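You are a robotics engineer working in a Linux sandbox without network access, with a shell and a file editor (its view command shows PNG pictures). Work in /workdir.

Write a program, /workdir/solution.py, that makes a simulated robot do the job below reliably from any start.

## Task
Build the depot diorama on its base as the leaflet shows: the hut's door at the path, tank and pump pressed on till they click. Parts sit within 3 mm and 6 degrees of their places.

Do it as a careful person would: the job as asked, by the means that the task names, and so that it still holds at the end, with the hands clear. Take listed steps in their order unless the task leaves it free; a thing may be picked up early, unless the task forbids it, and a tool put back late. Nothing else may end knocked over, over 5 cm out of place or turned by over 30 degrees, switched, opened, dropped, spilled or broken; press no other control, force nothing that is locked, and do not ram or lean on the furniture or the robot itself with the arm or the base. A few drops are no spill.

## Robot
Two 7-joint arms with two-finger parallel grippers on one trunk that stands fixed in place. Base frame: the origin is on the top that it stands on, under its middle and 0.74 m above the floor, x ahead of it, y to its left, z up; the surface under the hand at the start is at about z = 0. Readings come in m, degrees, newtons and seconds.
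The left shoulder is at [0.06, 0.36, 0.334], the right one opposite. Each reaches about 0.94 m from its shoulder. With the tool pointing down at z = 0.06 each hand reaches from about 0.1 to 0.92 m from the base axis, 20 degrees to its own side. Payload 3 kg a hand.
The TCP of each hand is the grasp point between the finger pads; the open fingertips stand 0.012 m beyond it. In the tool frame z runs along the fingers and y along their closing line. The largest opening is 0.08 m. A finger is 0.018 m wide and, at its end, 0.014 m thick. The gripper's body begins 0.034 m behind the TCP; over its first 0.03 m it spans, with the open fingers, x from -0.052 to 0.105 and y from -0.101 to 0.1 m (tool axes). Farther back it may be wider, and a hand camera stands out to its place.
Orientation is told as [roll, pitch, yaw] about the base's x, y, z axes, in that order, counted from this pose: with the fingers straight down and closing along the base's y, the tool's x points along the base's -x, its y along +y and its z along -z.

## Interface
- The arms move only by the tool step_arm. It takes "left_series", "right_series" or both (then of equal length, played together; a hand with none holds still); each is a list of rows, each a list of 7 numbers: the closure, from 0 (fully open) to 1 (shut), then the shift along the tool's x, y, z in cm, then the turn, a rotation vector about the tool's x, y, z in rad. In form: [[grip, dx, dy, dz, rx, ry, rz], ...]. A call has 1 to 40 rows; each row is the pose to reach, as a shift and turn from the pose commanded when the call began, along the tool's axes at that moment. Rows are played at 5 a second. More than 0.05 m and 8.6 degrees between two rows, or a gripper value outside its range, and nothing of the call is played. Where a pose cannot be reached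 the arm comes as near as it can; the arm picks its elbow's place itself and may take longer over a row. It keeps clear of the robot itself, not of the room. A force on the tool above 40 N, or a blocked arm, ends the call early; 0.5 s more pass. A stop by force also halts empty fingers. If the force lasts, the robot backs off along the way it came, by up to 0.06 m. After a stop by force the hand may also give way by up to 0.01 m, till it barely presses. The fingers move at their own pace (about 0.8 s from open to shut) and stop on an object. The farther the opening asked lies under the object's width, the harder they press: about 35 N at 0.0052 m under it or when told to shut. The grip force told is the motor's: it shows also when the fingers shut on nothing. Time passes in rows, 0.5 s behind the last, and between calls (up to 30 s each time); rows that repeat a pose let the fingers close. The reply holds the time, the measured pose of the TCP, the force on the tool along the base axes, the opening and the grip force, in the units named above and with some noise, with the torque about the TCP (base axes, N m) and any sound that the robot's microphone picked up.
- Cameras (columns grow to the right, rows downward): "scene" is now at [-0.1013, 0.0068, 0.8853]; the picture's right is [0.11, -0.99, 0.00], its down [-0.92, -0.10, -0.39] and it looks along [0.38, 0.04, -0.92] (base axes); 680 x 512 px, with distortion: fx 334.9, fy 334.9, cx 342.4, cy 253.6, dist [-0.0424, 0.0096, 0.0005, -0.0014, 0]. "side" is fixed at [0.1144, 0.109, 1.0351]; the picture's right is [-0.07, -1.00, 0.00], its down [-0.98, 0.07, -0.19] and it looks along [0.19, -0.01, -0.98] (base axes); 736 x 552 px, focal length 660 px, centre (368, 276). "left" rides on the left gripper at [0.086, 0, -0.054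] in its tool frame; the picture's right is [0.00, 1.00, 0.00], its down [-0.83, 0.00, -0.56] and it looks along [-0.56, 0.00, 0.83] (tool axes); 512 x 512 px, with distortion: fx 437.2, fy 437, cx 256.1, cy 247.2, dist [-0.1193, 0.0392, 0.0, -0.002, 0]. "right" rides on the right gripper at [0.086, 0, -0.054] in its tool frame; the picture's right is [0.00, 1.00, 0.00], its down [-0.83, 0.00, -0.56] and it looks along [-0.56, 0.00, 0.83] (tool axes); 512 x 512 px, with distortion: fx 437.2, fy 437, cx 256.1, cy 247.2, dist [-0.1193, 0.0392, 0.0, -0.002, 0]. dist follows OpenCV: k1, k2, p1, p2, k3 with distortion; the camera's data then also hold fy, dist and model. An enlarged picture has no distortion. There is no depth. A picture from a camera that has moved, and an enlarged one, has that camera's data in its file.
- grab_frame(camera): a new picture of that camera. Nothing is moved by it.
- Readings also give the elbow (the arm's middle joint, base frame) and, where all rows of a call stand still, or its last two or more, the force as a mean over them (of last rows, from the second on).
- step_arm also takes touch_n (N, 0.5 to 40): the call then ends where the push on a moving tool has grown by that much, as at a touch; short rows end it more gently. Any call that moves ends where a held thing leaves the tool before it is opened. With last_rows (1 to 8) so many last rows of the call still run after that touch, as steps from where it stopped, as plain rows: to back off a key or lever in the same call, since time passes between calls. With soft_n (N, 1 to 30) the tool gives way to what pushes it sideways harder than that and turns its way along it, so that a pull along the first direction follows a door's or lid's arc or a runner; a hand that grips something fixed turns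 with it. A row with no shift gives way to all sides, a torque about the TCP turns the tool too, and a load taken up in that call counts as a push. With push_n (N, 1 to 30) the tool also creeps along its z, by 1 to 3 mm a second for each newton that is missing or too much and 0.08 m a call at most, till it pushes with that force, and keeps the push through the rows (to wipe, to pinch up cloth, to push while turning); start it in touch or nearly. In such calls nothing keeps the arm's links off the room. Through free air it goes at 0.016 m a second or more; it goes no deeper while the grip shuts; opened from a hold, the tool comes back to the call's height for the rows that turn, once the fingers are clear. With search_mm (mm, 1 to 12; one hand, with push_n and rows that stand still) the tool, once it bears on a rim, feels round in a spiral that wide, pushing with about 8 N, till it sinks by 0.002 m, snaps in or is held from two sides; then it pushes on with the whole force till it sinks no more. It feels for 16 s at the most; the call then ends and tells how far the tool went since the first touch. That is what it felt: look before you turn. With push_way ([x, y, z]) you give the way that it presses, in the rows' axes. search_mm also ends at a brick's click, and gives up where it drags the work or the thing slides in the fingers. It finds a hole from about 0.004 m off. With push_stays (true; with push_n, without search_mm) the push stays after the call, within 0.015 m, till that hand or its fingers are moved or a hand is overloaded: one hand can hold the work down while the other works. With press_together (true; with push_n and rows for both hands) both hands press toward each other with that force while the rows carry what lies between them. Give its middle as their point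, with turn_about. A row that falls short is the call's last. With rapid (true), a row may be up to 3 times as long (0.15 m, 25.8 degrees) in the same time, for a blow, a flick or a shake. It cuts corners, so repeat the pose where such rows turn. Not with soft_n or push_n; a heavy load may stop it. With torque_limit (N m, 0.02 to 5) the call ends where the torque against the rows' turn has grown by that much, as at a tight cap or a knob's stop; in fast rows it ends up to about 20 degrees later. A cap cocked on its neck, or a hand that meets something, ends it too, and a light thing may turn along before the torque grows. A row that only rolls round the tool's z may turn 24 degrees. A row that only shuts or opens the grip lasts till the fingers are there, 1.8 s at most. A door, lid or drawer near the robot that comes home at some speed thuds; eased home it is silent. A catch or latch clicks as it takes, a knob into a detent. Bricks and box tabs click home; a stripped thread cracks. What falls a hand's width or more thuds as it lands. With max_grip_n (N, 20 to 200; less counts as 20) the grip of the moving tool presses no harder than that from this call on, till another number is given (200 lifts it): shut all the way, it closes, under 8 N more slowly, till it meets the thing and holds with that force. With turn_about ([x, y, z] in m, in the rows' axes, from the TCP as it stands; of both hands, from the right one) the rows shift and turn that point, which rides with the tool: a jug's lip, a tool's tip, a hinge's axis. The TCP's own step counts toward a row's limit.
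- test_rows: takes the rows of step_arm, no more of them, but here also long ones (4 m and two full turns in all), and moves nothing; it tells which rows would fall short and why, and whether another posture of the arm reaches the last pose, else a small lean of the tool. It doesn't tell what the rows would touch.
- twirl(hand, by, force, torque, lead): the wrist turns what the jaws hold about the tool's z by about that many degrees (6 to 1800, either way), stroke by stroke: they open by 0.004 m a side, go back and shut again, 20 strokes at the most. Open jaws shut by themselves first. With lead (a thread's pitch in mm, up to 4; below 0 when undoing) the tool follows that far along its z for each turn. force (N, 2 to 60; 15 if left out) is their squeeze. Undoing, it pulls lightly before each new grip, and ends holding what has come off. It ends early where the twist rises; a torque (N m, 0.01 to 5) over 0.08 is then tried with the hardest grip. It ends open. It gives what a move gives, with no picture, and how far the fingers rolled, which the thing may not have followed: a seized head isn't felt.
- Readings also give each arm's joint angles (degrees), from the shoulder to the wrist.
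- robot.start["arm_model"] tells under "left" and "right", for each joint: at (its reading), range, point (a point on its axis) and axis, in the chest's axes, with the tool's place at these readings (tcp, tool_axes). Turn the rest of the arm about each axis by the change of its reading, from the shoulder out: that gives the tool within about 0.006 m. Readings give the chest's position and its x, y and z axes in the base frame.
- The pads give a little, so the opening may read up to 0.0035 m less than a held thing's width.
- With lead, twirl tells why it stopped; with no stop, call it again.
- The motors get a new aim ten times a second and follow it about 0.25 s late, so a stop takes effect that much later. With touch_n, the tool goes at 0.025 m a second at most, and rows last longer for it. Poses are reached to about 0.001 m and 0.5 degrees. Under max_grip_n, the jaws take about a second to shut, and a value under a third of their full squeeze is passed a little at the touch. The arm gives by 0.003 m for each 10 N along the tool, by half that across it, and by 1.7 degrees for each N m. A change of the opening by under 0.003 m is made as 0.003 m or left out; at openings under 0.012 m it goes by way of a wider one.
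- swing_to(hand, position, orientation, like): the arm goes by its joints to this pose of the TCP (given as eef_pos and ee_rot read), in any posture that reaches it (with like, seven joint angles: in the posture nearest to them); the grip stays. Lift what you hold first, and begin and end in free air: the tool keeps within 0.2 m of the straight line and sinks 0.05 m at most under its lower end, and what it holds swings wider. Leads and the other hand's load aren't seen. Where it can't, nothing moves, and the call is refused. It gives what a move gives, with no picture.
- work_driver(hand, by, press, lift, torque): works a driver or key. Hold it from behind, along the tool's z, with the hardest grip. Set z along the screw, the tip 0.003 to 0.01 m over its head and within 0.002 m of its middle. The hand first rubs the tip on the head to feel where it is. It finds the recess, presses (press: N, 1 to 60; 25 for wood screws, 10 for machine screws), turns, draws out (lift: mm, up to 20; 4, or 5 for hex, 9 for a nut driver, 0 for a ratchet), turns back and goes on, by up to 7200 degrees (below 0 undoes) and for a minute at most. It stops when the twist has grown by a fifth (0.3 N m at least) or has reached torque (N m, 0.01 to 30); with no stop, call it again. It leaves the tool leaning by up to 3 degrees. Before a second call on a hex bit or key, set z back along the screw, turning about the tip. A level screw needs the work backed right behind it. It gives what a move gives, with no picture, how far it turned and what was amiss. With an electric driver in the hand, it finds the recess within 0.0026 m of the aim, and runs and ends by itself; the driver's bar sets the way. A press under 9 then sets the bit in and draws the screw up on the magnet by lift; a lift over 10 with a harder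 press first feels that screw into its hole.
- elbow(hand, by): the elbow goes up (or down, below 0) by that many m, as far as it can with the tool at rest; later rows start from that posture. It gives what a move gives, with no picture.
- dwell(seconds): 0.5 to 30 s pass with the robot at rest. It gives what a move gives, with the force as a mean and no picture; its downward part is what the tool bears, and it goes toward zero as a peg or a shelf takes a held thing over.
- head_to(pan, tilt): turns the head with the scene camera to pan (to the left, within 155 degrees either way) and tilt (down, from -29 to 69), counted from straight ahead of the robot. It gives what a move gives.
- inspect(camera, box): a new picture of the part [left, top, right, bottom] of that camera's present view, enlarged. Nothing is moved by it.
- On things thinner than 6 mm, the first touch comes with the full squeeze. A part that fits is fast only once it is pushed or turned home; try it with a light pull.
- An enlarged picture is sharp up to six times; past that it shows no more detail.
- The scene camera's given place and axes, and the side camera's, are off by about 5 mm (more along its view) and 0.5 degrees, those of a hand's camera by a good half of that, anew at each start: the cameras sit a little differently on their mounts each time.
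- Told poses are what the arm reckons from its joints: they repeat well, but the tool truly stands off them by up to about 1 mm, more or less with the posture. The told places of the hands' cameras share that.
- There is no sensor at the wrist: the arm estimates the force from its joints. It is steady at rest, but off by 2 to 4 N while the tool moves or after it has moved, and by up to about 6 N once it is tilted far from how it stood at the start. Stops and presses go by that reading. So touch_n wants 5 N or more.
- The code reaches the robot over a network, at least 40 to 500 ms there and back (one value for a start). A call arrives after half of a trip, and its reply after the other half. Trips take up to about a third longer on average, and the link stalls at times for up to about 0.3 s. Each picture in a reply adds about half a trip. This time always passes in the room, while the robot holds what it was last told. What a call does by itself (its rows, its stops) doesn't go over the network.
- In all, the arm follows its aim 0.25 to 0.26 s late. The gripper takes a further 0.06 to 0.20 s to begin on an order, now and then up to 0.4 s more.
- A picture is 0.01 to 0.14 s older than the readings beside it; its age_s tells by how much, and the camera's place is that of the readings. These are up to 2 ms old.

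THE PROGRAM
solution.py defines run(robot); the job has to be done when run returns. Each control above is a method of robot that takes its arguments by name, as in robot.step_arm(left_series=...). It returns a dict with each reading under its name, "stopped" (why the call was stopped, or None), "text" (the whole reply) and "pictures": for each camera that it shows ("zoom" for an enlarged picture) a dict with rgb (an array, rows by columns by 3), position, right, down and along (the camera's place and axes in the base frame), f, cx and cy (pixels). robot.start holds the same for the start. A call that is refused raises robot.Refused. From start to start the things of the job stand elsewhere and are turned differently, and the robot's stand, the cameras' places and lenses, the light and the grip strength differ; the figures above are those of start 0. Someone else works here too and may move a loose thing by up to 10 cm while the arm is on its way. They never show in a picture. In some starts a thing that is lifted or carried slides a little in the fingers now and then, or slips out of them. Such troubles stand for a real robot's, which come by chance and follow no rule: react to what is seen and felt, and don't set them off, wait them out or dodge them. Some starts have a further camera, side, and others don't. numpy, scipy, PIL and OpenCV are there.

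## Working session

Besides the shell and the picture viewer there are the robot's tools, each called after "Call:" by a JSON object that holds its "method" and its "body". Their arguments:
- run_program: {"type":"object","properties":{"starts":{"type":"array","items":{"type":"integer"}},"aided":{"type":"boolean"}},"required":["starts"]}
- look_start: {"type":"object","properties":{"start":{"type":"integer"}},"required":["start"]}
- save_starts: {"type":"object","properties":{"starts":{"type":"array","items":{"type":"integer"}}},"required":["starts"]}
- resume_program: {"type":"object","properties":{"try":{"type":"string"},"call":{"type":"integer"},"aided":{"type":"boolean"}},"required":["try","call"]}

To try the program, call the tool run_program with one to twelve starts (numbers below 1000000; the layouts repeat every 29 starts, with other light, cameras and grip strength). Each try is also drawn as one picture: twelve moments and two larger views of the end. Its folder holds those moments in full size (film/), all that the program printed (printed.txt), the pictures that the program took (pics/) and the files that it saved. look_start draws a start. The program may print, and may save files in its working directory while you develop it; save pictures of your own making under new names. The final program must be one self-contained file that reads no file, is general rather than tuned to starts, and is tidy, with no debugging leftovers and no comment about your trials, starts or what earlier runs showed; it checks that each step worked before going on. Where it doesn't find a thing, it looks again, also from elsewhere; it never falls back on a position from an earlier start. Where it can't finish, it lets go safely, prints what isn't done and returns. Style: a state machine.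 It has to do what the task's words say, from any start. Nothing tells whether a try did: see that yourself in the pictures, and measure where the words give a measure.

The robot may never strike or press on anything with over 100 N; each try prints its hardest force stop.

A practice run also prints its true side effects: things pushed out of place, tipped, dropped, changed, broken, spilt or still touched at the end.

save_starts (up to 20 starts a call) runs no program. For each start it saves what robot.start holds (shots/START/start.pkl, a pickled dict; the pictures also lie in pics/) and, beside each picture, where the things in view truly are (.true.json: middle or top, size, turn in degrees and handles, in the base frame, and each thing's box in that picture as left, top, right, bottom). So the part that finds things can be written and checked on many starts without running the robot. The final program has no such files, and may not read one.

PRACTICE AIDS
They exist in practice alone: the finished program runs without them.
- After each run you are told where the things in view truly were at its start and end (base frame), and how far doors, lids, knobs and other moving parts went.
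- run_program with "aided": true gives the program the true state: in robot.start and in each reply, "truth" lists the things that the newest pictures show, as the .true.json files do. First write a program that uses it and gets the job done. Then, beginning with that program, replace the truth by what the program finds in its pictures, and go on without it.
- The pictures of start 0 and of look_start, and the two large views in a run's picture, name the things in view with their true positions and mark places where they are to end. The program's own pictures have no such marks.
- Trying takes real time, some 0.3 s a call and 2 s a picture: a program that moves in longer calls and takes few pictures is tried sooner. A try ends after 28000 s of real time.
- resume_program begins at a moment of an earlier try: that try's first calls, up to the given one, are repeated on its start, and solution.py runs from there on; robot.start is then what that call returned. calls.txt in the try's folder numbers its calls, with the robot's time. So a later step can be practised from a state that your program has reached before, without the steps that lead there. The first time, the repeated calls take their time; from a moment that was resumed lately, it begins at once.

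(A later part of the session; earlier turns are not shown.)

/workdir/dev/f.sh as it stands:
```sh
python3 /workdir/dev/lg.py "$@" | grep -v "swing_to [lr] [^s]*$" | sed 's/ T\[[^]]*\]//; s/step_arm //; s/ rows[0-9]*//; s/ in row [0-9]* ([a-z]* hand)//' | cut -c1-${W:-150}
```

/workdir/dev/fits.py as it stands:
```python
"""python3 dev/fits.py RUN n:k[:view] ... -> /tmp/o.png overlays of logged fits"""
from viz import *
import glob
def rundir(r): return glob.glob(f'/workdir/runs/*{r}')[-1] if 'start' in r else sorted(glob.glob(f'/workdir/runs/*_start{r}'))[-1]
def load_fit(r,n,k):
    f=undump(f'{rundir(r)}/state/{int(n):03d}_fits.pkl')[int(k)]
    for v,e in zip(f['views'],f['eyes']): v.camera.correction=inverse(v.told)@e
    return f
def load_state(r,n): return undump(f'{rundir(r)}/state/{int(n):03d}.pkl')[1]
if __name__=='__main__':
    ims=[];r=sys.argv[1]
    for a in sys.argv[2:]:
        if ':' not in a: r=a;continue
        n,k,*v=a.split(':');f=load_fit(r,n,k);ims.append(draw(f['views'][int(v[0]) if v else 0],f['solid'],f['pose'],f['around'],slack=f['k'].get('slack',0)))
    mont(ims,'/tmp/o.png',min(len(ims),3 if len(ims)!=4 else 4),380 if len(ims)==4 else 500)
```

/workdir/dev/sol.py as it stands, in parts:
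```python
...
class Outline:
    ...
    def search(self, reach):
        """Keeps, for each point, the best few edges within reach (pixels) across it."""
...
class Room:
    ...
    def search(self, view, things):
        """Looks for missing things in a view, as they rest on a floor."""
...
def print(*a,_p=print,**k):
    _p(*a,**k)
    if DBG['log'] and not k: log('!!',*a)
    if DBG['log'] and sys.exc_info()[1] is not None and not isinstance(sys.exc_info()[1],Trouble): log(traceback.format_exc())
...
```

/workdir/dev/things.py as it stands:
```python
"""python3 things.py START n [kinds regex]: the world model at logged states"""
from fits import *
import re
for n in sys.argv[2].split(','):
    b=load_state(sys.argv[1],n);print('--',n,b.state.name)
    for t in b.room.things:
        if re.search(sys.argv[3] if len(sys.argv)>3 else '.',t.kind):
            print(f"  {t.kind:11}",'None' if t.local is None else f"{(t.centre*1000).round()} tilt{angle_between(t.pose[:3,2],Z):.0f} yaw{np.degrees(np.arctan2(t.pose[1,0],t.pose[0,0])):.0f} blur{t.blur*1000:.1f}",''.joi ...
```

```bash
cd /workdir; grep -H "passed its limit" runs/02[4-9]*/log.txt runs/03*/log.txt | sed 's/ T\[[^]]*\]//; s/(the readings.*stop)//; s/log.txt: *//; s/runs\///' | cut -c1-230; echo; grep -h "search_mm" runs/02[6-8]*/log.txt runs/03*/log.txt | wc -l; grep -h -B1 "search_mm" runs/02[6-8]*/log.txt runs/03*/log.txt | python3 -c "
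import sys,re
L=sys.stdin.read().split('\n');out=[]
for a,b in zip(L,L[1:]):
    if 'search_mm' in b and 'step_arm' in a:
        p=lambda l:[float(x) for x in re.search(r' [lr] \[([^\]]*)\]',l)[1].split()]
        f=lambda l:[float(x) for x in re.search(r'F\[([^\]]*)\]',l)[1].split()]
        o=re.search(r' o([\d.]+)',b)[1];w=re.search(r'first touch.: \[([^\]]*)',b)
        why=re.search(r'hand\): (.{0,18})',b)
        out.append((float(o),round(p(a)[2]-p(b)[2],1),f(a)[2],w[1].split(',')[2] if w else None,why[1] if why else None))
for o in sorted(out): print(*o,end=' | ')
"
```

```text
025_start22/199 step_arm  r [ 271.21 -410.94   24.41] F[0.6 1.9 6.3] o0.0 rows3 stopped in row 2 (right hand): the force on the tool passed its limit at 44 N  {'stops so far': '1, the hardest at 44 N'}
026_start40/215 step_arm  l [402.1  699.47  23.42] F[2.6 1.6 0.4] o0.0 rows3 stopped in row 2 (left hand): the force on the tool passed its limit at 40 N  {'stops so far': '1, the hardest at 40 N'}
028_start48/492 step_arm {'touch_n': 10} l [356.   109.65  51.1 ] F[ 1.   0.9 -1. ] o73.4 rows4 stopped in row 4 (left hand): the force on the tool passed its limit at 40 N  {'stops so far': '1, the hardest at 40 N'}
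031_start79/352 step_arm {'touch_n': 7} r [ 274.09 -237.44   64.86] F[-0.1 -1.9 11. ] o31.1 rows9 stopped in row 2 (right hand): the force on the tool passed its limit at 50 N  {'stops so far': '1, the hardest at 50 N'}
031_start79/!! Could not grip it and lift it: the fingers did not get round the pump: stopped in row 2 (right hand): the force on the tool passed its limit at 50 N ; the commanded pose is now the measured one.
032_start88/112 step_arm {'push_n': 12, 'search_mm': 2} l [337.42 326.18  68.46] F[-1.2 -0.9  1.2] o4.9 rows5 stopped in row 5 (left hand): the force on the tool passed its limit at 62 N  {'the left tool went since the first touch
032_start88/113 step_arm {'touch_n': 10} l [337.42 326.09  68.37] F[-1.7 -0.2  1.3] o4.9 rows2 stopped in row 2 (left hand): the force on the tool passed its limit at 48 N  {'stops so far': '2, the hardest at 62 N'}
032_start88/114 step_arm {'push_n': 12} l [337.42 326.09  68.27] F[-1.1  0.3  0.6] o4.9 rows5 stopped in row 2 (left hand): the force on the tool passed its limit at 50 N  {'stops so far': '3, the hardest at 62 N'}

89
3.7 42.3 -1.8  -0.0003 it sank and bears  | 4.1 43.0 2.5  -0.0431 it sank and bears  | 4.3 12.6 0.2  -0.0001 it sank and bears  | 4.4 12.6 3.5  -0.0002 it sank and bears  | 4.4 12.9 1.3  -0.0004 None | 4.4 13.0 -2.1  -0.0001 it sank and bears  | 4.4 42.7 -0.1  -0.0001 it sank and bears  | 4.8 42.3 0.6  -0.0425 it sank and bears  | 4.9 41.6 -1.1  0.0007 None | 4.9 41.9 0.1  0.0 it sank and bears  | 4.9 42.0 -0.2  -0.0001 it sank and bears  | 4.9 42.4 1.3  -0.0427 it sank and bears  | 4.9 42.5 -0.7  -0.0001 it sank and bears  | 4.9 42.5 1.4  -0.0424 it sank and bears  | 4.9 42.8 0.5  -0.0001 it sank and bears  | 4.9 43.4 -0.5  -0.0003 the force on the t | 5.0 13.9 1.6  -0.0139 it sank and bears  |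 5.0 15.2 1.7  -0.0001 it sank and bears  | 5.0 39.6 1.4  -0.0001 it sank and bears  | 5.0 42.3 -1.0  0.0 it sank and bears  | 5.0 42.3 -0.2  0.0 it sank and bears  | 5.0 42.3 0.4  -0.0005 None | 5.0 42.3 1.3  -0.0001 it sank and bears  | 5.0 42.4 -0.9  -0.0001 it sank and bears  | 5.0 42.4 -0.9  0.0 it sank and bears  | 5.0 42.4 -0.6  -0.0001 it sank and bears  | 5.0 42.4 -0.4  -0.0004 it sank and bears  | 5.0 42.4 -0.4  0.0 it sank and bears  | 5.0 42.4 0.5  0.0 it sank and bears  | 5.0 42.5 1.1  -0.0421 it sank and bears  | 5.0 42.6 -0.2  -0.0001 it sank and bears  | 5.0 42.7 2.4  -0.0429 it sank and bears  | 5.0 42.7 3.1  -0.0001 it sank and bears  | 5.0 42.9 0.8  -0.0001 it sank and bears  | 5.0 42.9 1.4  -0.0427 it sank and bears  | 5.0 42.9 2.0  -0.0428 it sank and bears  | 5.0 43.0 2.2  -0.0001 it sank and bears  | 5.0 43.0 2.7  -0.043 it sank and bears  | 5.0 43.1 -0.6  -0.0003 None | 5.0 43.1 0.6  -0.0429 it sank and bears  | 5.0 43.1 1.8  -0.0431 it sank and bears  | 5.0 43.2 0.5  -0.0428 it sank and bears  | 5.1 42.2 -0.5  -0.0002 it sank and bears  | 5.1 42.2 0.5  -0.0001 it sank and bears  | 5.1 42.4 -1.0  -0.0001 it sank and bears  | 5.1 42.5 -1.7  -0.0001 it sank and bears  | 5.1 42.5 0.9  -0.0001 it sank and bears  | 5.1 42.8 0.4  -0.0425 it sank and bears  | 5.1 42.8 0.6  -0.0425 it sank and bears  | 5.1 42.8 1.4  -0.0425 it sank and bears  | 5.1 42.9 0.7  -0.0001 it sank and bears  | 5.1 43.3 0.7  -0.043 it sank and bears  | 5.1 43.3 0.9  -0.0429 it sank and bears  | 5.1 43.3 2.9  -0.0002 it sank and bears  | 5.1 43.4 2.2  -0.0001 it sank and bears  | 5.3 12.9 1.3  -0.0126 it sank and bears  | 5.3 43.1 1.6  -0.0002 None | 6.1 12.8 0.1  -0.0003 it sank and bears  | 6.7 13.3 1.5  -0.0005 None | 6.8 13.2 2.2  -0.0003 None | 6.8 13.3 1.3  -0.0005 None | 6.8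 13.5 1.1  -0.0008 None | 6.8 13.6 0.7  -0.0005 None | 6.9 12.6 0.2  -0.0128 it sank and bears  | 6.9 12.9 0.2  -0.0128 it sank and bears  | 6.9 13.1 -0.6  -0.0129 it sank and bears  | 6.9 13.2 2.1  -0.0003 None | 14.0 1.4 1.0  -0.0013 None | 14.0 13.9 0.8  -0.0139 it sank and bears  | 14.0 14.8 0.6  -0.0009 None | 14.3 13.9 0.1  -0.014 it sank and bears  | 14.5 12.5 1.6  -0.0003 None | 14.5 12.8 -0.2  -0.0002 None | 16.1 -1.8 0.9  0.002 None | 19.6 10.1 0.8  0.0035 None | 21.3 5.0 -0.2  0.0 None | 21.8 4.2 -1.2  -0.0001 None | 44.6 -0.1 2.1  0.0001 None | 45.2 14.1 1.5  -0.0141 it sank and bears  | 45.3 11.9 -0.3  0.0007 it sank and bears  | 45.3 14.5 1.6  -0.014 it sank and bears  | 45.4 13.0 -1.6  0.0 None | 45.4 13.0 -0.9  -0.0002 None | 45.4 14.3 0.7  -0.0143 it sank and bears  | 45.6 0.0 -1.0  -0.0001 None | 45.6 10.9 -0.3  -0.011 it sank and bears  | 45.9 14.2 0.7  -0.0142 it sank and bears  | 46.1 11.8 4.0  0.0002 it sank and bears  | 46.1 12.9 -1.2  -0.0003 None | 
```

```bash
cd /workdir; for s in 87 88 85 83; do echo "== $s"; python3 dev/lg.py 032_start$s | grep '!\|NUDGE\|PRESS\|VERIFY' | sed 's/ T\[[^]]*\]//g' | cut -c1-420; done
```

```text
== 87
[38] t=193 LOCATE: l2.0/17/15 sf1.5 VERIFY[46] W[46][-0.5 0.2 0.9]  [0.3 -0.5 0.8] unfelt
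[61] t=279 LOCATE: r5.1/3/45 W[67][-0.6 -0.1 4.3] OFFER[70] ![71]no grip on the pipe has room. r2.5/3/66 W[75][-0. 0.2 0.5] REST[78] r3.7/4/38 OFFER[85] l1.9/51/7 W[91][-0.3 0.2 -0.] sf-1.0  [0.5 -0.1 0.8] 
[110] t=548 LOCATE: l0.4/1/0 S ![117]the tank does not go in. sf11.0 W[121][0.8 -0.1 -0.6] S sf-0.1  [0.7 -0.3 0.4] 
[202] t=964 FINISH: ![202]!! The diorama is built.
== 88
[4] t=38 LOCATE: l2.7/23/22 ![10]the window wall may have slid in the fingers. W[14][0.3 0. -0.8] sf0.4  [0.2 -0.1 0.6] 
[44] t=197 LOCATE: l3.0/30/30 ![50]the door wall may have slid in the fingers. W[54][-0.8 0. 0.4] S sf-12.3 VERIFY[59] W[59][-0.4 -0.3 -0.7]  [0.1 -0.5 0.9] unfelt
[94] t=409 LOCATE: r1.5/22/22 ![97]the trestle did not come up. ![100]the trestle has slipped out. r2.4/8/7 S sf0.3  [0.2 -0.2 1.3] 
[113] t=528 LOCATE: r0.7/8/6 ![115]the tank has been moved. r1.3/15/14 ![119]the tank has been moved. r0.5/0/1 sf-0.3  [0.3 -0.2 1.5] 
[205] t=851 FINISH: ![205]!! The diorama is built.
== 85
[18] t=131 LOCATE: l0.2/0/0 ![24]the end wall may have slid in the fingers. W[28][0.3 0.9 -0.2] sf-0.6  [0.3 -0.4 0.4] 
[58] t=322 LOCATE: l3.9/7/8 ![61]the roof did not come up. l4.2/45/45 sf1.1  [0.7 0.5 0.5] 
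[88] t=480 LOCATE: l1.2/15/15 sf-1.8 VERIFY[96] W[96][0.6 0.1 -0.6]  [0.2 -0.6 0.6] unfelt
[100] t=548 LOCATE: l0.7/11/1 ![102]the tank has been moved. l0.5/0/1 sf0.1  [0.5 0. 0.1] 
[115] t=602 LOCATE: r7.9/15/30 OFFER[121] l7.3/76/0 ![123]there is no room at the pump. W[127][0.4 -0.1 -0.3] OFFER[130] l3.8/43/15 R[134] R[134] W[136][0.3 -0.3 -0.1] sf-0.7  [0.1 0.2 0.2] 
[198] t=1037 FINISH: ![198]!! The diorama is built.
== 83
[165] t=885 LOCATE: l1.2/18/22 ![167]the pole has been moved. l1.2/23/22 W[175][0. 0.1 0.8] sf-0.1  [0.2 0.4 0.3] 
[194] t=1006 LOCATE: l5.0/53/53 sf1.6 VERIFY[202] W[202][-0.3 -0.2 0.]  [0. 0. 0.4] unfelt
[209] t=1081 FINISH: ![209]!! The diorama is built.
```

```bash
cd /workdir; cat src/j_steps.py; cat src/i_plan.py
```

```text
# ------------------------------------------------------- the leaflet's steps

class Step:
    """A part's seat on its support (mm, degrees), how deep it goes in (mm), and the parts that it needs there."""

    def __init__(self, kind, place, depth, yaw=0, support='base', needs=(), clicks=False):
        self.kind, self.depth, self.clicks = kind, depth * MM, clicks
        self.support, self.needs = support, (support, *needs)
        self.seat = shift(*np.multiply(place, MM)) @ turn(Z, yaw)

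    def misfit(self, pose):
        """How far a pose on the support is off the seat: sideways (m), upward (m) and in degrees."""
        there, centre = inverse(self.seat) @ pose, SOLIDS[self.kind].centre
        way = apply(there, centre) - centre
        askew = min(gap(there, twin)[1] for twin in symmetries(self.kind, 360))
        return np.linalg.norm(way[:2]), way[2], askew if FOLDS[self.kind] else angle_between(there[:3, 2], Z)


STEPS = (Step('window wall', (HUT[0], HUT[1] + 34, GROUND), 44),
         Step('end wall', (HUT[0] - 50, HUT[1], GROUND), 44, yaw=90),
         Step('end wall', (HUT[0] + 50, HUT[1], GROUND), 44, yaw=90),
         Step('door wall', (HUT[0], HUT[1] - 34, GROUND), 44),
         Step('roof', (*HUT, 73.2), 7, needs=WALLS),
         Step('pipe', (0, 0, 34.2), 13.8, support='roof'),
         Step('trestle', (*TOWER, 10), 14),
         Step('tank', (0, 0, 84), 11, support='trestle', clicks=True),
         Step('pump', (*PUMP_PIN, GROUND), 11, clicks=True),
         Step('tree', (*TREE_HOLE, 10), 14),
         Step('pole', (*POLE_SOCKET, 10), 14),
         Step('fence', (*FENCE_SEATS[0], 10), 14),
         Step('fence', (*FENCE_SEATS[1], 10), 14))
MOST_SLIDE, MOST_TWIST = 0.038, 20


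def base_margins(room, pose):
    """How far the base in a pose would be from what is fixed round it, and from the loose parts."""
    things = [t for t in room.things[1:] if t.found and not t.rides(room.base)]
    fixed = [room.stands, room.heaps, MAST.skin] + [apply(t.pose, t.solid.skin) for t in things if t.kind in FIXTURES]
    loose = [MAST.skin] + [apply(t.pose, t.solid.outer) for t in things if t.kind not in FIXTURES]
    beyond = [np.abs(apply(inverse(pose), np.vstack(points))) - room.base.solid.high for points in (fixed, loose)]
    return np.array([b.max(1).min() for b in beyond])


def handier_base(rig, room, first):
    """A pose near its first to which the base has to be slid lest a later step find no room; or None."""
    def cost(pose, step):
        later = room.imagined(pose, STEPS[:STEPS.index(step)])
        planner = Planner(rig, later, later.loose(step.kind), step, [])
        move = planner.part.found and planner.best_move(planner.part.pose, planner.seats(), 2 * FAIR_COST)
        return move.cost ** 2 if move else MOST_COST ** 2

    now = room.base.pose
    costs = {step: cost(now, step) for step in STEPS if step.kind in WALLS + ('pole', 'fence')}
    if max(costs.values()) < (1.5 * FAIR_COST) ** 2:
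        return None
    best, bound = None, 0.7 * sum(costs.values())
    least = np.minimum(base_margins(room, now) - 2 * MM, (0.008, 0.04))
    ways = np.vstack([np.zeros(3), unit(lathe([(1, 0)], sides=12)) * MOST_SLIDE])
    for way, yaw in itertools.product(ways, np.linspace(-MOST_TWIST, MOST_TWIST, 5)):
        pose, total = shift(*way) @ first @ turn(Z, yaw), 0
        if all(np.all(base_margins(room, blend(now, pose, share)) > least) for share in (1, 0.7, 0.35)):
            for step in sorted(costs, key=costs.get, reverse=True):
                total += cost(pose, step) if total < bound else 0
            if total < bound:
                best, bound = pose, total
    return best


def walk(room, goal):
    """Poses through which the base gets to a goal. It turns only while it slides, so it goes to and fro on the way."""
    poses = [room.base.pose]
    for share in np.linspace(0, 1, int(gap(poses[0], goal)[1] / 1.2) + 1)[1:]:
        middle = blend(poses[0], goal, share)
        least = min(base_margins(room, middle).min(), 5 * MM)
        beside = [shift(*way) @ middle for way in lathe([(8 * MM, 0)], sides=8)]
        free = [pose for pose in beside if base_margins(room, pose).min() > least]
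        poses.append(max(free + [middle], key=lambda pose: gap(pose, poses[-1])[0]))
    return poses[1:] + [goal]
# ------------------------------------------------- grips and how to use them

NEVER = np.inf
# Where a part can be gripped: point (mm), closing line, width (mm), and the costs to seat it and to offer it so.
HOLDS = {
    **{kind: [((0, 0, 42), Y, 5, 0, NEVER), ((0, 0, 49), Y, 5, 0.4, NEVER), ((half - 18, 0, 46), Y, 5, 1.5, NEVER),
              ((half - 8, 0, 40), Y, 5, NEVER, 0), ((half - 11, 0, 28), Z, 56, NEVER, 1)]
       for kind, half in zip(WALLS, (47, 31, 47))},
    'base': [((HUT[0] + 50, HUT[1] - 34, 56), line, 14, 0, NEVER) for line in (X, Y)],
    'roof': [((0, 0, 40), Y, 22, 0, NEVER), ((0, 0, 45), X, 22, 0.2, NEVER), ((0, 0, 49.5), X, 22, 1, NEVER),
             ((0, 0, -2), Y, 61, NEVER, 1)],
    'pipe': [((0, 0, 23), Y, 10, 0, NEVER), ((0, 0, 20), Y, 10, 0.1, NEVER), ((0, 0, 17), Y, 10, 0.3, NEVER),
             ((0, 0, 11), Y, 10, NEVER, 0), ((0, 0, 4), Y, 10, NEVER, 1), ((0, 0, 35), Y, 16.4, 0.7, NEVER),
             ((0, 0, 20.5), Z, 41, NEVER, NEVER)],
    'trestle': [((0, 0, 78), Y, 46, 0, NEVER), ((13, 0, 79), Y, 46, 0.5, NEVER), ((17, 0, 55), Y, 39.8, 3, 1),
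                ((17, 0, 35), Y, 39.8, NEVER, 0), ((17, 0, 12), Y, 39.8, NEVER, 0.3)],
    'tank': [((0, 0, 21), Y, 45, 0, NEVER), ((0, 0, 31), Y, 46, 0.6, NEVER), ((0, 0, 6), Y, 45, NEVER, 0)],
    'pump': [((0, 0, 21), Y, 17.3, 0, NEVER), ((0, 0, 15), Y, 17.3, 0.3, 0), ((0, 0, 31), Y, 18.8, 0.3, NEVER),
             ((0, 0, 37), Y, 18.8, 0.8, NEVER), ((0, 0, 46), Y, 15.6, NEVER, NEVER), ((0, 0, 3), Y, 20.4, NEVER, 0.5),
             ((0, 0, 25.5), Z, 51, NEVER, NEVER)],
    'tree': [((0, 0, 99.5), Y, 21.6, 0, 0.5), ((0, 0, 27), Y, 9.8, 1, 0), ((0, 0, 12), Y, 9.8, NEVER, 0.5)],
    'pole': [((0, 0, 119), Y, 7, 0, NEVER), ((0, 0, 100), Y, 7.2, 0.5, NEVER), ((0, 0, 70), Y, 7.4, 0.3, 0)],
    'fence': [((0, 0, 37), Y, 4.8, 0, NEVER), ((0, 0, 42), Y, 4.8, 0.3, NEVER), ((12, 0, 38), Y, 4.8, 0.5, NEVER),
              ((28, 0, 40), Y, 6, 1.5, 0), ((0, 0, 38), X, 74, 2, NEVER), ((0, 0, 24), X, 74, NEVER, 0.3),
              ((14, 0, 32.5), Z, 29, NEVER, 0.8)],
}
STEADY = ('roof', 'tank', 'pump', 'trestle')  # parts that stand safely without a holder
# The ways in which a part may be put down to be gripped anew, with their costs.
RESTS = {kind: [(*lies[0], 1)] * (kind not in ('roof', 'tank')) + [(Y, 0, 0 if kind in STEADY else 10)]
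         for kind, lies in LIES.items()}
FINGERTIP = np.array([(side * x, 0, z) for side in (-1, 1) for x, z in ((9, -6), (9, 9), (6.5, 12.3))]) * MM
TIP_LENGTH = FINGERTIP[:, 2].max()
MEETING = (0.38, 0, 0.3)  # where one hand passes a part to the other
ALOFT = 0.2  # the height above which the table doesn't hamper a hand
FAIR_COST, MOST_COST = 4.5, 22  # of a move that is good enough, and of the worst that is tried
ELBOW_ROOM = 0.2  # how near a neighbour may be in the hand's way
CAUTIONS = (1, 0.75, 0.5)  # shares of the usual margins, for when these leave no move


def alike(tool, rival):
    """Whether two poses of the tool are nearly the same."""
    return np.all(np.less(gap(tool, rival), (0.008, 12)))


def lean_cost(tools):
    """A cost for tools that lean; near the table also for a slanting closing line and a camera that hangs low."""
    lean = np.degrees(np.arccos(np.clip(-tools[..., 2, 2], -1, 1)))
    roll = np.degrees(np.arcsin(np.minimum(np.abs(tools[..., 2, 1]), 1)))
    lowest = (tools[..., 2, :3] @ HAND_CORNERS.T).min(-1) + tools[..., 2, 3]
    low = lean / 90 + (lean / 60) ** 3 + (roll / 14) ** 2 + 0.6 * np.maximum(-tools[..., 2, 0], 0)
    return np.where(tools[..., 2, 3] > ALOFT, np.where(lean > 115, np.inf, (lean / 90) ** 2),
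                    np.where((lean > 82) | (roll > 33) | (lowest < 4 * MM), np.inf, low))


def sides(skin, margin, behind):
    """How far points in the tool's frame stand out to either finger, between the pads or so far behind them."""
    x, y, z = skin.T
    y = y[(np.abs(x) < 9 * MM + margin) & (np.abs(y) < 0.055) & (z < 12 * MM + margin) & (z > -6 * MM - behind)]
    return np.array([-y.min(initial=0), y.max(initial=0)])


class Grip:
    """The tool's pose on a part, the width between its pads, and the width that its fingers have to pass."""

    def __init__(self, solid, pose):
        skin = apply(inverse(pose), solid.skin)
        self.pose, self.width, self.girth = pose, 2 * sides(skin, 0, 0).max(), 2 * sides(skin, 3 * MM, 1).max()
        self.lopsided = np.ptp(sides(skin, 0, 0))
        shanks = hand_boxes(self.width, self.width)[[-5, -4, -2, -1]]
        self.possible = (self.girth < FULL_OPENING - 4 * MM
                         and box_gap(HAND_BOXES, skin) > 3 * MM and box_gap(shanks, skin) > 0)


class Stop:
    """The hand where it takes or leaves a part, with its postures there, backed off empty, and lifted with the part."""

    def __init__(self, tool, opening, postures, cost):
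        self.tool, self.opening, self.cost = tool, opening, cost
        self.posture, self.empty, self.laden = postures


class Move:
    """One hand takes a part and brings it to a goal: its seat, the other hand, or a rest on the table."""

    def __init__(self, purpose, hand, grip, take, leave, goal, cost):
        self.purpose, self.hand, self.grip, self.cost = purpose, hand, grip, cost
        self.take, self.leave, self.goal = take, leave, goal


class Goals:
    """Poses that a part may be brought to for one purpose, their costs, and from how high it is lowered there."""

    def __init__(self, purpose, lift, choices):
        self.purpose, self.lift, self.spurned = purpose, lift, []
        self.costs = np.array([cost for cost, _ in choices], float)
        self.poses = np.reshape([pose for _, pose in choices], (-1, 4, 4))

    def strike(self, pose):
        self.costs[np.all(self.poses == pose, (1, 2))] = np.inf

    def spurns(self, grip):
        return any(alike(grip, spurned) for spurned in self.spurned)


class Planner:
    """Chooses the hand and the grip that bring a part to its seat, by way of a rest if need be."""

    def __init__(self, rig, room, part, step, barred, offer=None, ignored=(), caution=1.0):
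        """barred lists (hand, tool) that have failed; offer is the move by which a hand holds the part out.

        caution scales the margins that the arm and the hand keep.
        """
        self.rig, self.room, self.part, self.step, self.barred, self.caution = rig, room, part, step, barred, caution
        self.rooms, self.stops = {}, {}
        if offer is None:
            self.obstacles = Obstacles(room, (part, *ignored))
            self.spaces = {hand: Space(rig, hand, self.obstacles, PARK[other(hand)]) for hand in HANDS}
        else:
            giver = apply(offer.leave.tool, hand_skin(offer.grip.width, offer.leave.opening))
            self.obstacles = Obstacles(room, (part,), [giver])
            self.spaces = {other(offer.hand): Space(rig, other(offer.hand), self.obstacles, offer.leave.posture)}

    def grips(self, pose, goals):
        """(least cost of the move, cost, the part's pose once gripped, tool on it, width) for a part that lies so."""
        kind, found = self.part.kind, []
        poses = pose @ symmetries(kind, 15)
        lying = abs(pose[2, 2]) < 0.5 and pose[2, 3] < ALOFT
        if lying and not FOLDS[kind]:
            poses = poses @ turn(Z, np.degrees(np.arctan2(pose[2, 1], pose[2, 0])))
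        pliant = (lying and not FOLDS[kind]) or (kind == 'roof' and not self.part.held)
        for point, line, width, to_seat, to_offer in HOLDS[kind]:
            cost = {'seat': to_seat, 'offer': to_offer, 'rest': min(to_seat, to_offer, 2)}[goals.purpose]
            point, along = np.multiply(point, MM), X if line is Z else -Z
            square = frame(np.c_[np.cross(line, along), line, along])
            gripped, extras = self.squeezed(poses, point, line) if pliant else (poses, 0)
            flips = () if cost is NEVER else (0, 180) if point[0] or line is Z else (0,)
            tilts = [0] if line is Z and not FOLDS[kind] else np.arange(-180, 180, 7.5)
            for tilt, flip in itertools.product(tilts, flips):
                grip = shift(*point) @ turn(line, tilt) @ square @ turn(Z, flip) @ shift(z=-3 * MM)
                costs = cost + extras + lean_cost(gripped @ grip)
                later = (lean_cost(goals.poses @ grip) + goals.costs).min(initial=np.inf)
                found += [(c + later, c, p, grip, width * MM) for c, p in zip(costs, gripped) if c + later < np.inf]
        return sorted(found, key=lambda option: option[0])

    def rough_grips(self, pose):
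        """Like grips, but across the part anywhere and from any side: such a grip only serves to shift it."""
        solid, found = self.part.solid, []
        x, y = pose[:2, np.linalg.norm(pose[:2, :3], axis=0).argmax()]
        middle = shift(*apply(pose, solid.centre)) @ turn(Z, np.degrees(np.arctan2(y, x)))
        yaws, asides = range(0, 360, 90 if self.part.kind in FLAT else 15), np.linspace(-0.75, 0.75, 13) * solid.radius
        for yaw, aside, tilt in itertools.product(yaws, asides, (-26, -20, -12, 0, 12, 24, 35, 44)):
            tool = middle @ turn(Z, yaw) @ frame(DOWN, aside * X) @ turn(Y, tilt) @ shift(z=-3 * MM)
            grip = Grip(solid, inverse(pose) @ tool)
            cost = lean_cost(tool) + (grip.girth - grip.width + grip.lopsided) / (2 * MM) + abs(aside) / 0.02
            found += [(cost, cost, pose, grip.pose, grip.width)] * bool(grip.width > 4 * MM and grip.lopsided < 8 * MM)
        return sorted(found, key=lambda option: option[0])

    def squeezed(self, poses, point, line):
        """The poses into which closing fingers can turn a part that lies loose, and their costs."""
        axis, pivot = poses[0, :3, 2], apply(poses[0], point)
        if line is Z:
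            return about(pivot, swing_onto(axis, axis * [1, 1, 0])) @ poses, 5 * abs(axis[2])
        skews = np.array([0, -12, 12, -24, 24, -36, 36])
        costs = (skews / 16) ** 2 + np.abs(skews) * self.part.solid.radius
        return np.vstack([about(pivot, turn(Z, skew)) @ poses for skew in skews]), np.repeat(costs, len(poses))

    def off_floor(self, tool, width):
        """A tool slid up along its pads till the fingertips clear the floor, and how far they then pass its aim."""
        tips = apply(tool, np.vstack([FINGERTIP + side * (width / 2 + y) * Y for side in (-1, 1) for y in (0, 0.018)]))
        up = unit(Z - tool[2, 1] * tool[:3, 1])
        rise = max((self.room.level(tips) + 1.3 * MM - tips[:, 2]).max(), 0) / up[2]
        return shift(*up * rise) @ tool, ((FINGERTIP - 3 * MM * Z) @ tool[:3, :3].T @ -up).max() - rise

    def hand_room(self, tool, grip, lift):
        """The opening with which the hand fits in at a pose, and a cost for the tightness; or None."""
< truncated lines 254-262 >
...share))
        for play in (6 * MM, 4 * MM, 2.5 * MM, 1.3 * MM) if body > least else ():
            opening = min(grip.girth + 2 * play, FULL_OPENING)
            fingers = hand_boxes(grip.width, opening)[len(HAND_BOXES):] + swept
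            if box_gap(fingers, near, 3 * MM) > min(0.6 * play, 2 * MM) * self.caution:
                return opening, 120 * max(0.016 - body, 0) + max(3 * MM / play - 0.7, 0)
        return None

    def stop(self, hand, tool, grip, lift):
        """How a hand would stand at a pose, or None if it can't."""
        key, lift = (tool.round(4).tobytes(), self.caution), lift - LIFT * (1 - self.caution)
        if np.linalg.norm(apply(tool, -TOOL_LENGTH * Z) - self.rig.arms[hand].shoulder) > 0.8:
            return None
        if key not in self.rooms:
            self.rooms[key] = self.hand_room(tool, grip, lift)
        if (hand, key) not in self.stops:
            self.stops[hand, key] = self.rooms[key] and self.stand(hand, tool, lift, *self.rooms[key])
        return self.stops[hand, key]

    def stand(self, hand, tool, lift, opening, tightness):
        """The stop at a pose in the easiest posture from which the arm can back off and lift, or None."""
        space, shares, least = self.spaces[hand], np.linspace(0.25, 1, 4), 0.012 * self.caution
        failures = sum(h == hand and alike(t, tool) for h, t in self.barred)
        for posture, cost in list(zip(*space.postures(tool, least=least)))[:12:int(3 * self.caution)]:
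            empty = space.arm.follow(posture, [tool @ shift(z=-BACK_OFF * share) for share in shares])
            laden = space.arm.follow(posture, [shift(z=lift * share) @ tool for share in shares])
            if empty is not None and laden is not None and space.gaps(np.r_[empty, laden])[0].min() > least:
                cost += tightness + 2 * failures + 6 * max(0.2 - space.arm.spare(np.r_[empty, laden]).min(), 0)
                return Stop(tool, opening, (posture, empty[-1], laden[-1]), cost)
        return None

    def best_leave(self, hand, grip, goals, bound=np.inf):
        """(cost, stop, goal) of the cheapest of the goals that a hand can reach with a grip."""
        best = bound, None, None
        tools = goals.poses @ grip.pose
        costs = lean_cost(tools) + goals.costs
        for k in np.argsort(costs, kind='stable')[:40]:
            stop = self.stop(hand, tools[k], grip, goals.lift) if costs[k] + 0.25 < best[0] else None
            if stop and costs[k] + stop.cost < best[0]:
                best = costs[k] + stop.cost, stop, goals.poses[k]
        return best

    def best_move(self, pose, goals, bound, hands=HANDS):
        """The cheapest move of the part from a pose to one of the goals, or None if none is under the bound."""
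        best, options = None, self.rough_grips(pose) if goals.purpose == 'shift' else self.grips(pose, goals)
        for least, cost, gripped, grip, width in options[:1500]:
            if least + 0.6 >= bound:
                break
            tool, bite = self.off_floor(gripped @ grip, width)
            shallow = 0 if FOLDS[self.part.kind] else 1.5 * max(3 - bite / MM, 0)
            least, cost = least + shallow, cost + shallow
            grip = Grip(self.part.solid, inverse(gripped) @ tool) if bite > 0.8 * MM else None
            if grip is None or not grip.possible or goals.spurns(grip.pose):
                continue
            if abs(grip.width - width) > max(1.3 * MM, 3 * SLACK[self.part.kind]):
                continue
            before = Grip(self.part.solid, inverse(pose) @ tool)
            before.width = grip.width
            for hand in sorted(self.spaces.keys() & hands):
                take = self.stop(hand, tool, before, LIFT)
                if take and least + take.cost + 0.25 < bound:
                    more, leave, goal = self.best_leave(hand, grip, goals, bound - cost - take.cost)
                    if leave:
                        bound = cost + take.cost + more
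                        best = Move(goals.purpose, hand, grip, take, leave, goal, bound)
        return best

    def open_places(self, *shunned):
        """(cost, place, level) of open places on the table or a board, away from shunned points."""
        solid, middle = self.part.solid, self.room.base.centre[1]
        spots = lattice((0.12, middle - 0.55), (0.56, middle + 0.45), 0.02).reshape(-1, 2) @ np.eye(2, 3)
        levels = self.room.level(spots[:, None] + lathe([(solid.radius + 0.015, 0)], sides=8))
        tall = self.obstacles.points[self.obstacles.points[:, 2] > 0.011]
        room = cKDTree(tall[:, :2]).query(spots[:, :2])[0]
        reaches = np.array([np.linalg.norm((spots - s.arm.shoulder)[:, :2], axis=1) for s in self.spaces.values()])
        costs = 20 * np.maximum(0.13 - room, 0) + 6 * np.maximum(np.abs(reaches - 0.48) - 0.14, 0).sum(0)
        costs[(np.ptp(levels, axis=1) > 0) | (room < 0.7 * solid.radius + 0.015)] = np.inf
        for point in shunned:
            costs[np.linalg.norm(spots - point, axis=1) < ELBOW_ROOM] = np.inf
        for _ in range(4):
            k = costs.argmin()
            if costs[k] < np.inf:
                yield costs[k], spots[k], levels[k, 0]
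            costs[np.linalg.norm(spots - spots[k], axis=1) < 0.12] = np.inf

    def rests(self, *shunned):
        """The part lying or standing in an open place."""
        kind = self.part.kind
        ways = [(cost, turn(Z, yaw) @ turn(axis, angle) @ roll) for axis, angle, cost in RESTS[kind]
                for roll in (symmetries(kind, 90) if angle else [np.eye(4)]) for yaw in range(0, 360, 45)]
        return Goals('rest', LIFT, [(cost + more, set_on(self.part.solid, way, place, level))
                                    for cost, place, level in self.open_places(*shunned) for more, way in ways])

    def shifts(self, pose):
        """The part in an open place, tilted as in a pose."""
        attitude = frame(pose[:3, :3])
        return Goals('shift', LIFT, [(cost, set_on(self.part.solid, turn(Z, yaw) @ attitude, place, level + MM))
                                     for cost, place, level in self.open_places() for yaw in range(0, 360, 45)])

    def seats(self):
        """The part on its seat in each turn that looks alike, and short of it for a grip that leaves no room."""
        seat, depth = self.room.named(self.step.support).pose @ self.step.seat, self.step.depth
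        return Goals('seat', depth + LIFT, [(cost, shift(z=depth * short) @ seat @ twin)
                                            for short, cost in ((0, 0), (0.25, 2), (0.5, 3))
                                            for twin in symmetries(self.part.kind, 30)])

    def offers(self, giver):
        """The part in the air between the arms, with its top toward the hand that is to take it."""
        lean, centred = X if giver == 'left' else -X, shift(*-self.part.solid.centre)
        yaws = range(0, 360, 90 if FOLDS[self.part.kind] else 45)
        return Goals('offer', LIFT, [((tilt / 90) ** 2, shift(*MEETING) @ turn(lean, tilt) @ turn(Z, yaw) @ centred)
                                     for tilt in (15, 45, 75) for yaw in yaws])

    def takeover(self, offer, bound):
        """The cheapest move by which the other hand seats a part that is held out, or None."""
        after = Planner(self.rig, self.room, self.part, self.step, self.barred, offer, caution=self.caution)
        return after.best_move(offer.goal, self.seats(), bound)

    def handover(self, pose, bound):
        """The cheapest move that holds the part out so that the other hand can seat it, or None."""
        best = None
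        for giver in HANDS:
            offers, taker = self.offers(giver), self.rig.arms[other(giver)]
            near = np.linalg.norm(self.seats().poses[0, :2, 3] - taker.shoulder[:2]) < 0.85
            for attempt in range(8 * near):
                move = self.best_move(pose, offers, bound - 1, [giver])
                if move is None:
                    break
                then = self.takeover(move, bound - move.cost)
                if then:
                    move.cost += then.cost
                    best, bound = move, move.cost
                    break
                offers.strike(move.goal)
                offers.spurned += [move.grip.pose] * (attempt > 1)
        return best

    def onward(self, pose, bound):
        """The move that seats the part from a pose, or hands it over if that is easier; or None."""
        direct = self.best_move(pose, self.seats(), min(bound, 3 * FAIR_COST))
        if len(self.spaces) < 2 or (direct and direct.cost < FAIR_COST):
            return direct
        return self.handover(pose, direct.cost if direct else bound) or direct

    def by_way_of(self, goals, rival=None):
        """A move to one of the goals from which the part goes on more easily than by a rival move, else that one."""
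        fallback, bound = rival, rival.cost if rival else MOST_COST + FAIR_COST
        for _ in range(4):
            move = self.best_move(self.part.pose, goals, bound - FAIR_COST)
            if move is None or self.onward(move.goal, bound - move.cost):
                return move or fallback
            fallback = fallback or move
            goals.strike(move.goal)
        return fallback

    def plan(self):
        """The next move for the part, or None."""
        best = self.onward(self.part.pose, MOST_COST)
        if len(self.spaces) < 2 or (best and best.cost < 2 * FAIR_COST):
            return best
        return self.by_way_of(self.rests(), best)

    def shifting(self):
        """The move that takes the part as it lies to an open place, or None."""
        return self.by_way_of(self.shifts(self.part.pose))

    def clearing(self):
        """A loose neighbour that keeps the hands from the part, and the move that stands it aside; or None."""
        for thing in self.room.parts:
            near = thing.found and np.linalg.norm(thing.centre - self.part.centre) < ELBOW_ROOM
            if not near or thing is self.part or thing.built or thing.kind not in STEADY:
                continue
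            if Planner(self.rig, self.room, self.part, self.step, self.barred, None, [thing], self.caution).plan():
                mover = Planner(self.rig, self.room, thing, self.step, self.barred, caution=self.caution)
                rests = mover.rests(self.part.centre)
                rests.costs += 5 * (rests.poses[:, 2, 2] < 0.9)
                move = mover.best_move(thing.pose, rests, MOST_COST)
                if move:
                    return thing, move
        return None

    def delivery(self, planned, grip):
        """The move for a part as it truly sits in the hand: as planned if it can be, else the next best; or None."""
        hand = planned.hand
        kept, offers = lambda: Goals(planned.purpose, LIFT, [(0, planned.goal)]), lambda: self.offers(hand)
        choices = {'seat': (self.seats, offers), 'offer': (offers,), None: ()}.get(planned.purpose, (kept,))
        choices += (self.rests, lambda: self.shifts(frame(DOWN) @ inverse(grip.pose)))
        for make, caution in itertools.product(choices, CAUTIONS):
            goals, self.caution = make(), caution
            goals.costs += 1.5 * np.any(goals.poses != planned.goal, (1, 2))
            for _ in range(6):
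                cost, leave, goal = self.best_leave(hand, grip, goals)
                move = Move(goals.purpose, hand, grip, planned.take, leave, goal, cost)
                if leave and (goals.purpose != 'offer' or self.takeover(move, MOST_COST)):
                    return move
                goals.strike(goal)
        return None

    def stroking(self, purpose, strokes, leans):
        """The cheapest move that sets shut fingertips on a point and takes them along a way; or None.

        strokes lists (cost, point, way), and leans lists (cost, degrees).
        """
        tries = [(cost + more, shift(*point) @ turn(Z, yaw) @ turn(Y, lean) @ frame(DOWN, TIP_LENGTH * Z), way)
                 for cost, point, way in strokes for more, lean in leans for yaw in range(0, 360, 30)]
        best, bound, shut = None, np.inf, Grip(self.part.solid, shift(x=1))
        for (cost, tool, way), hand in itertools.product(cheapest(tries, 6000), HANDS):
            if cost + 0.5 > bound:
                break
            stops = (self.stop(hand, shift(*way * share) @ tool, shut, LIFT) for share in (0, 0.5, 1))
            stops = list(itertools.takewhile(bool, stops))
            if len(stops) == 3 and cost + max(stop.cost for stop in stops) < bound:
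                bound = cost + max(stop.cost for stop in stops)
                best = Move(purpose, hand, shut, stops[0], stops[-1], shift(*way) @ self.part.pose, bound)
        return best

    def pressing(self):
        """The move that sets shut fingertips on top of the part, or None."""
        top = apply(self.part.pose, self.part.solid.high[2] * Z)
        return self.stroking('press', [(0, top, np.zeros(3))], [(lean / 5, lean) for lean in (0, 15, 30)])

    def crowding(self, place):
        """How much the things round a place hem a hand in."""
        points = self.obstacles.near(place, 0.25)
        points = points[points[:, 2] > self.room.level(place) + 0.012] - place
        free = np.linalg.norm(points[:, :2], axis=1) - 0.6 * np.minimum(points[:, 2], 0.12)
        sectors = (np.arctan2(points[:, 1], points[:, 0]) * 4 / np.pi).round() % 8
        gaps = [free[sectors == k].min(initial=1) for k in range(8)] + [self.obstacles.to_wall(place) - 0.07] * 3
        return sum((max(0.11 - room, 0) / 0.05) ** 2 for room in gaps)

    def ways_free(self, skin):
        """Straight ways along which the part, with its skin where it is, can slide without meeting anything."""
        skin = skin + 2 * MM * Z
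        least = self.room.overlap(self.part, skin, 0) + 0.002
        for heading in lathe([(1, 0)], sides=24):
            for length in np.arange(0.005, 0.07, 0.005):
                if self.room.overlap(self.part, skin + heading * length, 0) > least:
                    break
                if length > 0.018:
                    yield heading * length

    def dragging(self):
        """The move by which the fingertips drag the part, as it lies, to where it has more room; or None."""
        skin, centre = apply(self.part.pose, self.part.solid.skin), self.part.centre
        around = cKDTree(skin[:, :2]).query_ball_point(skin[:, :2], 5 * MM)
        tops = skin[skin[:, 2] > [skin[near, 2].max() - 2.5 * MM for near in around]]
        tops = tops[np.unique(np.round(tops / 0.02), axis=0, return_index=True)[1]]
        ways = [(self.crowding(centre + way), way) for way in self.ways_free(skin)]
        strokes = [(cost + 30 * np.linalg.norm((top - centre - unit(way) * 0.01)[:2]), top, way)
                   for cost, way in cheapest(ways, 40) for top in tops]
        return self.stroking('drag', strokes, [(abs(lean) / 20, lean) for lean in (0, 20, -20, 35, 50)])
```

```bash
cd /workdir; W=170 dev/f.sh 032_start88 113-120 | grep -v "fit#.*\(base\|board\|leaflet\|fence\|pole\|pump\|tree\)" | head -50; python3 dev/things.py 032_start88 114,116,118,120,122 tank; W=170 dev/f.sh 032_start83 165-168 | grep -v "fit#.*\(base\|leaflet\|fence\|pump\|tree\)" | head -30;  python3 dev/things.py 032_start83 166,168,171 'pole|yard'
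```

```text
[113] LOCATE call=332 t=528 cpu=96
 333 swing_to r [415.69 300.3 195.59] F[0.1 0.1 -0.5] o58.1 dq0 {'stops so far': '3, the hardest at 62 N'}
 334 swing_to r [413.09 -13.84 197.42] F[-0.3 0.2 -0.4] o58.1 dq2 {'stops so far': '3, the hardest at 62 N'}
 fit#1 fitted tank q=0.67 n=205 d=[-9.25 -4.25 -0.38] [0.53 -1.37 11.86]
[114] PLAN tank call=335 t=533 cpu=97
 move seat right cost 0.7 lean 8/6 w45.1 open58 grip [-0.39 0. 23.97] rpy[180. 7.5 180.]
[115] REACH tank call=335 t=533 cpu=98
 336 r [413.13 -13.55 197.31] F[-0.5 0.2 -0.3] o58.1 {'stops so far': '3, the hardest at 62 N'}
 337 swing_to r [412.16 -22.39 141.52] F[0.4 -1.1 2.] o58.1 dq1 {'stops so far': '3, the hardest at 62 N'}
 338 swing_to r [411.96 -22.29 91.72] F[0.3 -2.9 1.1] o58.1 dq1 {'stops so far': '3, the hardest at 62 N'}
 fit#2 fitted tank q=0.03 n=518 d=[-2.19 1.01 0.4] [-0.61 1.35 -0.85]
 fit#4 fitted tank q=0.77 n=478 d=[-1.02 0.88 -0.83] [0.04 -0.12 2.25]
 fit#5 fitted tank q=0.11 n=521 d=[-2.46 1.61 0.24] [0.04 -0.06 0.27]
 fit#6 fitted tank q=0.15 n=410 d=[-6.03 6.11 0.59] [-2.02 -1.77 3.33]
 fit#7 fitted tank q=0.26 n=542 d=[-1.66 4.25 0.2] [0.11 -0.42 -7.65]
 fit#8 fitted tank q=0.12 n=331 d=[2.48 -2.12 0.66] [0.07 0.03 -10.93]
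 fit#9 fitted tank q=0.16 n=295 d=[4.33 -8.26 0.37] [-2.11 -1.48 -9.12]
 fit#10 fitted tank q=0.10 n=352 d=[-0.37 -1.08 0.29] [-0.27 -0.09 -7.97]
 fit#11 fitted tank q=0.14 n=247 d=[-3.21 -1.27 0.28] [-2.94 -1.32 4.98]
 fit#12 fitted tank q=0.11 n=331 d=[1.56 -3.9 0.39] [0.04 0.01 -9.15]
 fit#13 fitted tank q=0.16 n=235 d=[0.42 -2.57 0.29] [-2.55 -1.44 -10.82]
 fit#14 fitted tank q=0.15 n=235 d=[-1.62 -2.47 0.31] [0.21 0.08 -0.12]
 fit#15 fitted tank q=0.12 n=322 d=[0.32 -2.83 0.29] [2.37 0.88 4.49]
 fit#16 fitted tank q=0.12 n=566 d=[-3.52 3.68 0.15] [-0.5 0.26 8.03]
!! Could not go to the part and check that it is still there: the tank has been moved.
[116] RECOVER tank call=339 t=538 cpu=101
[117] LOCATE tank call=339 t=538 cpu=101
[118] PLAN tank call=339 t=538 cpu=101
 move seat right cost 1.3 lean 15/14 w45.1 open58 grip [-0.78 0. 23.9] rpy[-180. 15. -180.]
[119] REACH tank call=339 t=538 cpu=102
 340 r [412.15 -22.91 91.19] F[-0.4 -2.9 0.6] o58.1 {'stops so far': '3, the hardest at 62 N'}
 341 swing_to r [357.8 -17.52 88.76] F[0.5 -0.1 -0.6] o58.1 dq1 {'stops so far': '3, the hardest at 62 N'}
 fit#2 fitted tank q=0.05 n=529 d=[3.26 -1.68 1.03] [0.03 -0.07 -0.08]
 fit#13 fitted tank q=0.82 n=482 d=[0.04 2.64 -0.96] [0.18 -0.24 -2.99]
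 fit#14 fitted tank q=0.26 n=589 d=[-2.41 4.04 -0.3] [-0.15 0.47 15.43]
 fit#15 fitted tank q=0.26 n=586 d=[-2.41 5.56 -0.23] [0.2 0.16 -0.38]
 fit#16 fitted tank q=0.12 n=462 d=[-2.44 1.13 -0.06] [0.07 -0.26 10.55]
 fit#17 fitted tank q=0.07 n=468 d=[-3.05 -0.67 0.07] [-0.29 3.07 10.2]
 fit#18 fitted tank q=0.09 n=491 d=[-1. 0.63 -0.08] [0. -0.01 5.04]
 fit#19 fitted tank q=0.10 n=537 d=[-6.81 2.82 -0.19] [0.41 2.22 10.85]
 fit#20 fitted tank q=0.20 n=632 d=[-5.12 7.18 0.03] [-0.22 0.49 9.83]
 fit#21 fitted tank q=0.13 n=585 d=[-0.48 7.14 -0.04] [-0.15 -0.05 3.15]
 fit#22 fitted tank q=0.13 n=596 d=[-0.11 6.46 0.15] [0.07 -0.46 -18.69]
!! Could not go to the part and check that it is still there: the tank has been moved.
[120] RECOVER tank call=342 t=545 cpu=105
-- 114 PLAN
  tank        [412. -13.  29.] tilt1 yaw7 blur2.4 sk  <
-- 116 RECOVER
  tank        [359.  -1.  28.] tilt0 yaw-3 blur1.8 sk  <
-- 118 PLAN
  tank        [359.  -1.  28.] tilt0 yaw-3 blur1.8 sk  <
-- 120 RECOVER
  tank        [320.   9.  28.] tilt0 yaw-3 blur1.7 sk  <
-- 122 PLAN
  tank        [320.   9.  28.] tilt0 yaw-3 blur1.7 sk  <
[165] LOCATE call=456 t=885 cpu=233
[166] PLAN pole call=456 t=885 cpu=234
 move seat left cost 1.2 lean 18/22 w7.0 open19 grip [1.15 0. 121.77] rpy[-180. -22.5 -180.]
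[167] REACH pole call=456 t=885 cpu=234
 457 l [331.26 458.31 547.56] F[1.9 0.1 2.2] o18.7 
 fit#0 fitted yard board q=0.82 n=493 d=[0.2 0.69 -0.38] [-0.01 0.06 -0.23]
 fit#1 fitted pole q=0.35 n=238 d=[-0.61 -1.81 1.13] [-2.96 -2.68 -8.37]
 fit#2 fitted pole q=0.13 n=288 d=[0.11 0.31 0.32] [1.44 1.26 3.2]
 fit#3 fitted pole q=0.16 n=341 d=[5.5 1.74 0.58] [0.38 1.05 1.49]
 fit#4 fitted pole q=0.72 n=272 d=[-0.2 -0.4 -0.47] [0.19 0. 0.69]
 fit#5 fitted pole q=0.16 n=312 d=[5.83 -1.96 0.41] [3.35 3.15 -5.94]
 fit#6 fitted pole q=0.16 n=284 d=[0.1 0.28 -0.06] [-0.92 3.45 0.79]
!! Could not go to the part and check that it is still there: the pole has been moved.
[168] RECOVER pole call=464 t=898 cpu=235
-- 166 PLAN
  yard board  [351. 195.  12.] tilt0 yaw-84 blur1.7 sk  
  pole        [469. 262.  78.] tilt6 yaw-82 blur2.3 sk  <
-- 168 RECOVER
  yard board  [352. 196.  12.] tilt0 yaw-84 blur2.7 sk  
  pole        [468. 259.  78.] tilt0 yaw96 blur2.3 sk  <
-- 171 REACH
  yard board  [352. 196.  12.] tilt0 yaw-84 blur2.7 sk  
  pole        [468. 259.  78.] tilt0 yaw96 blur2.3 sk  <
```

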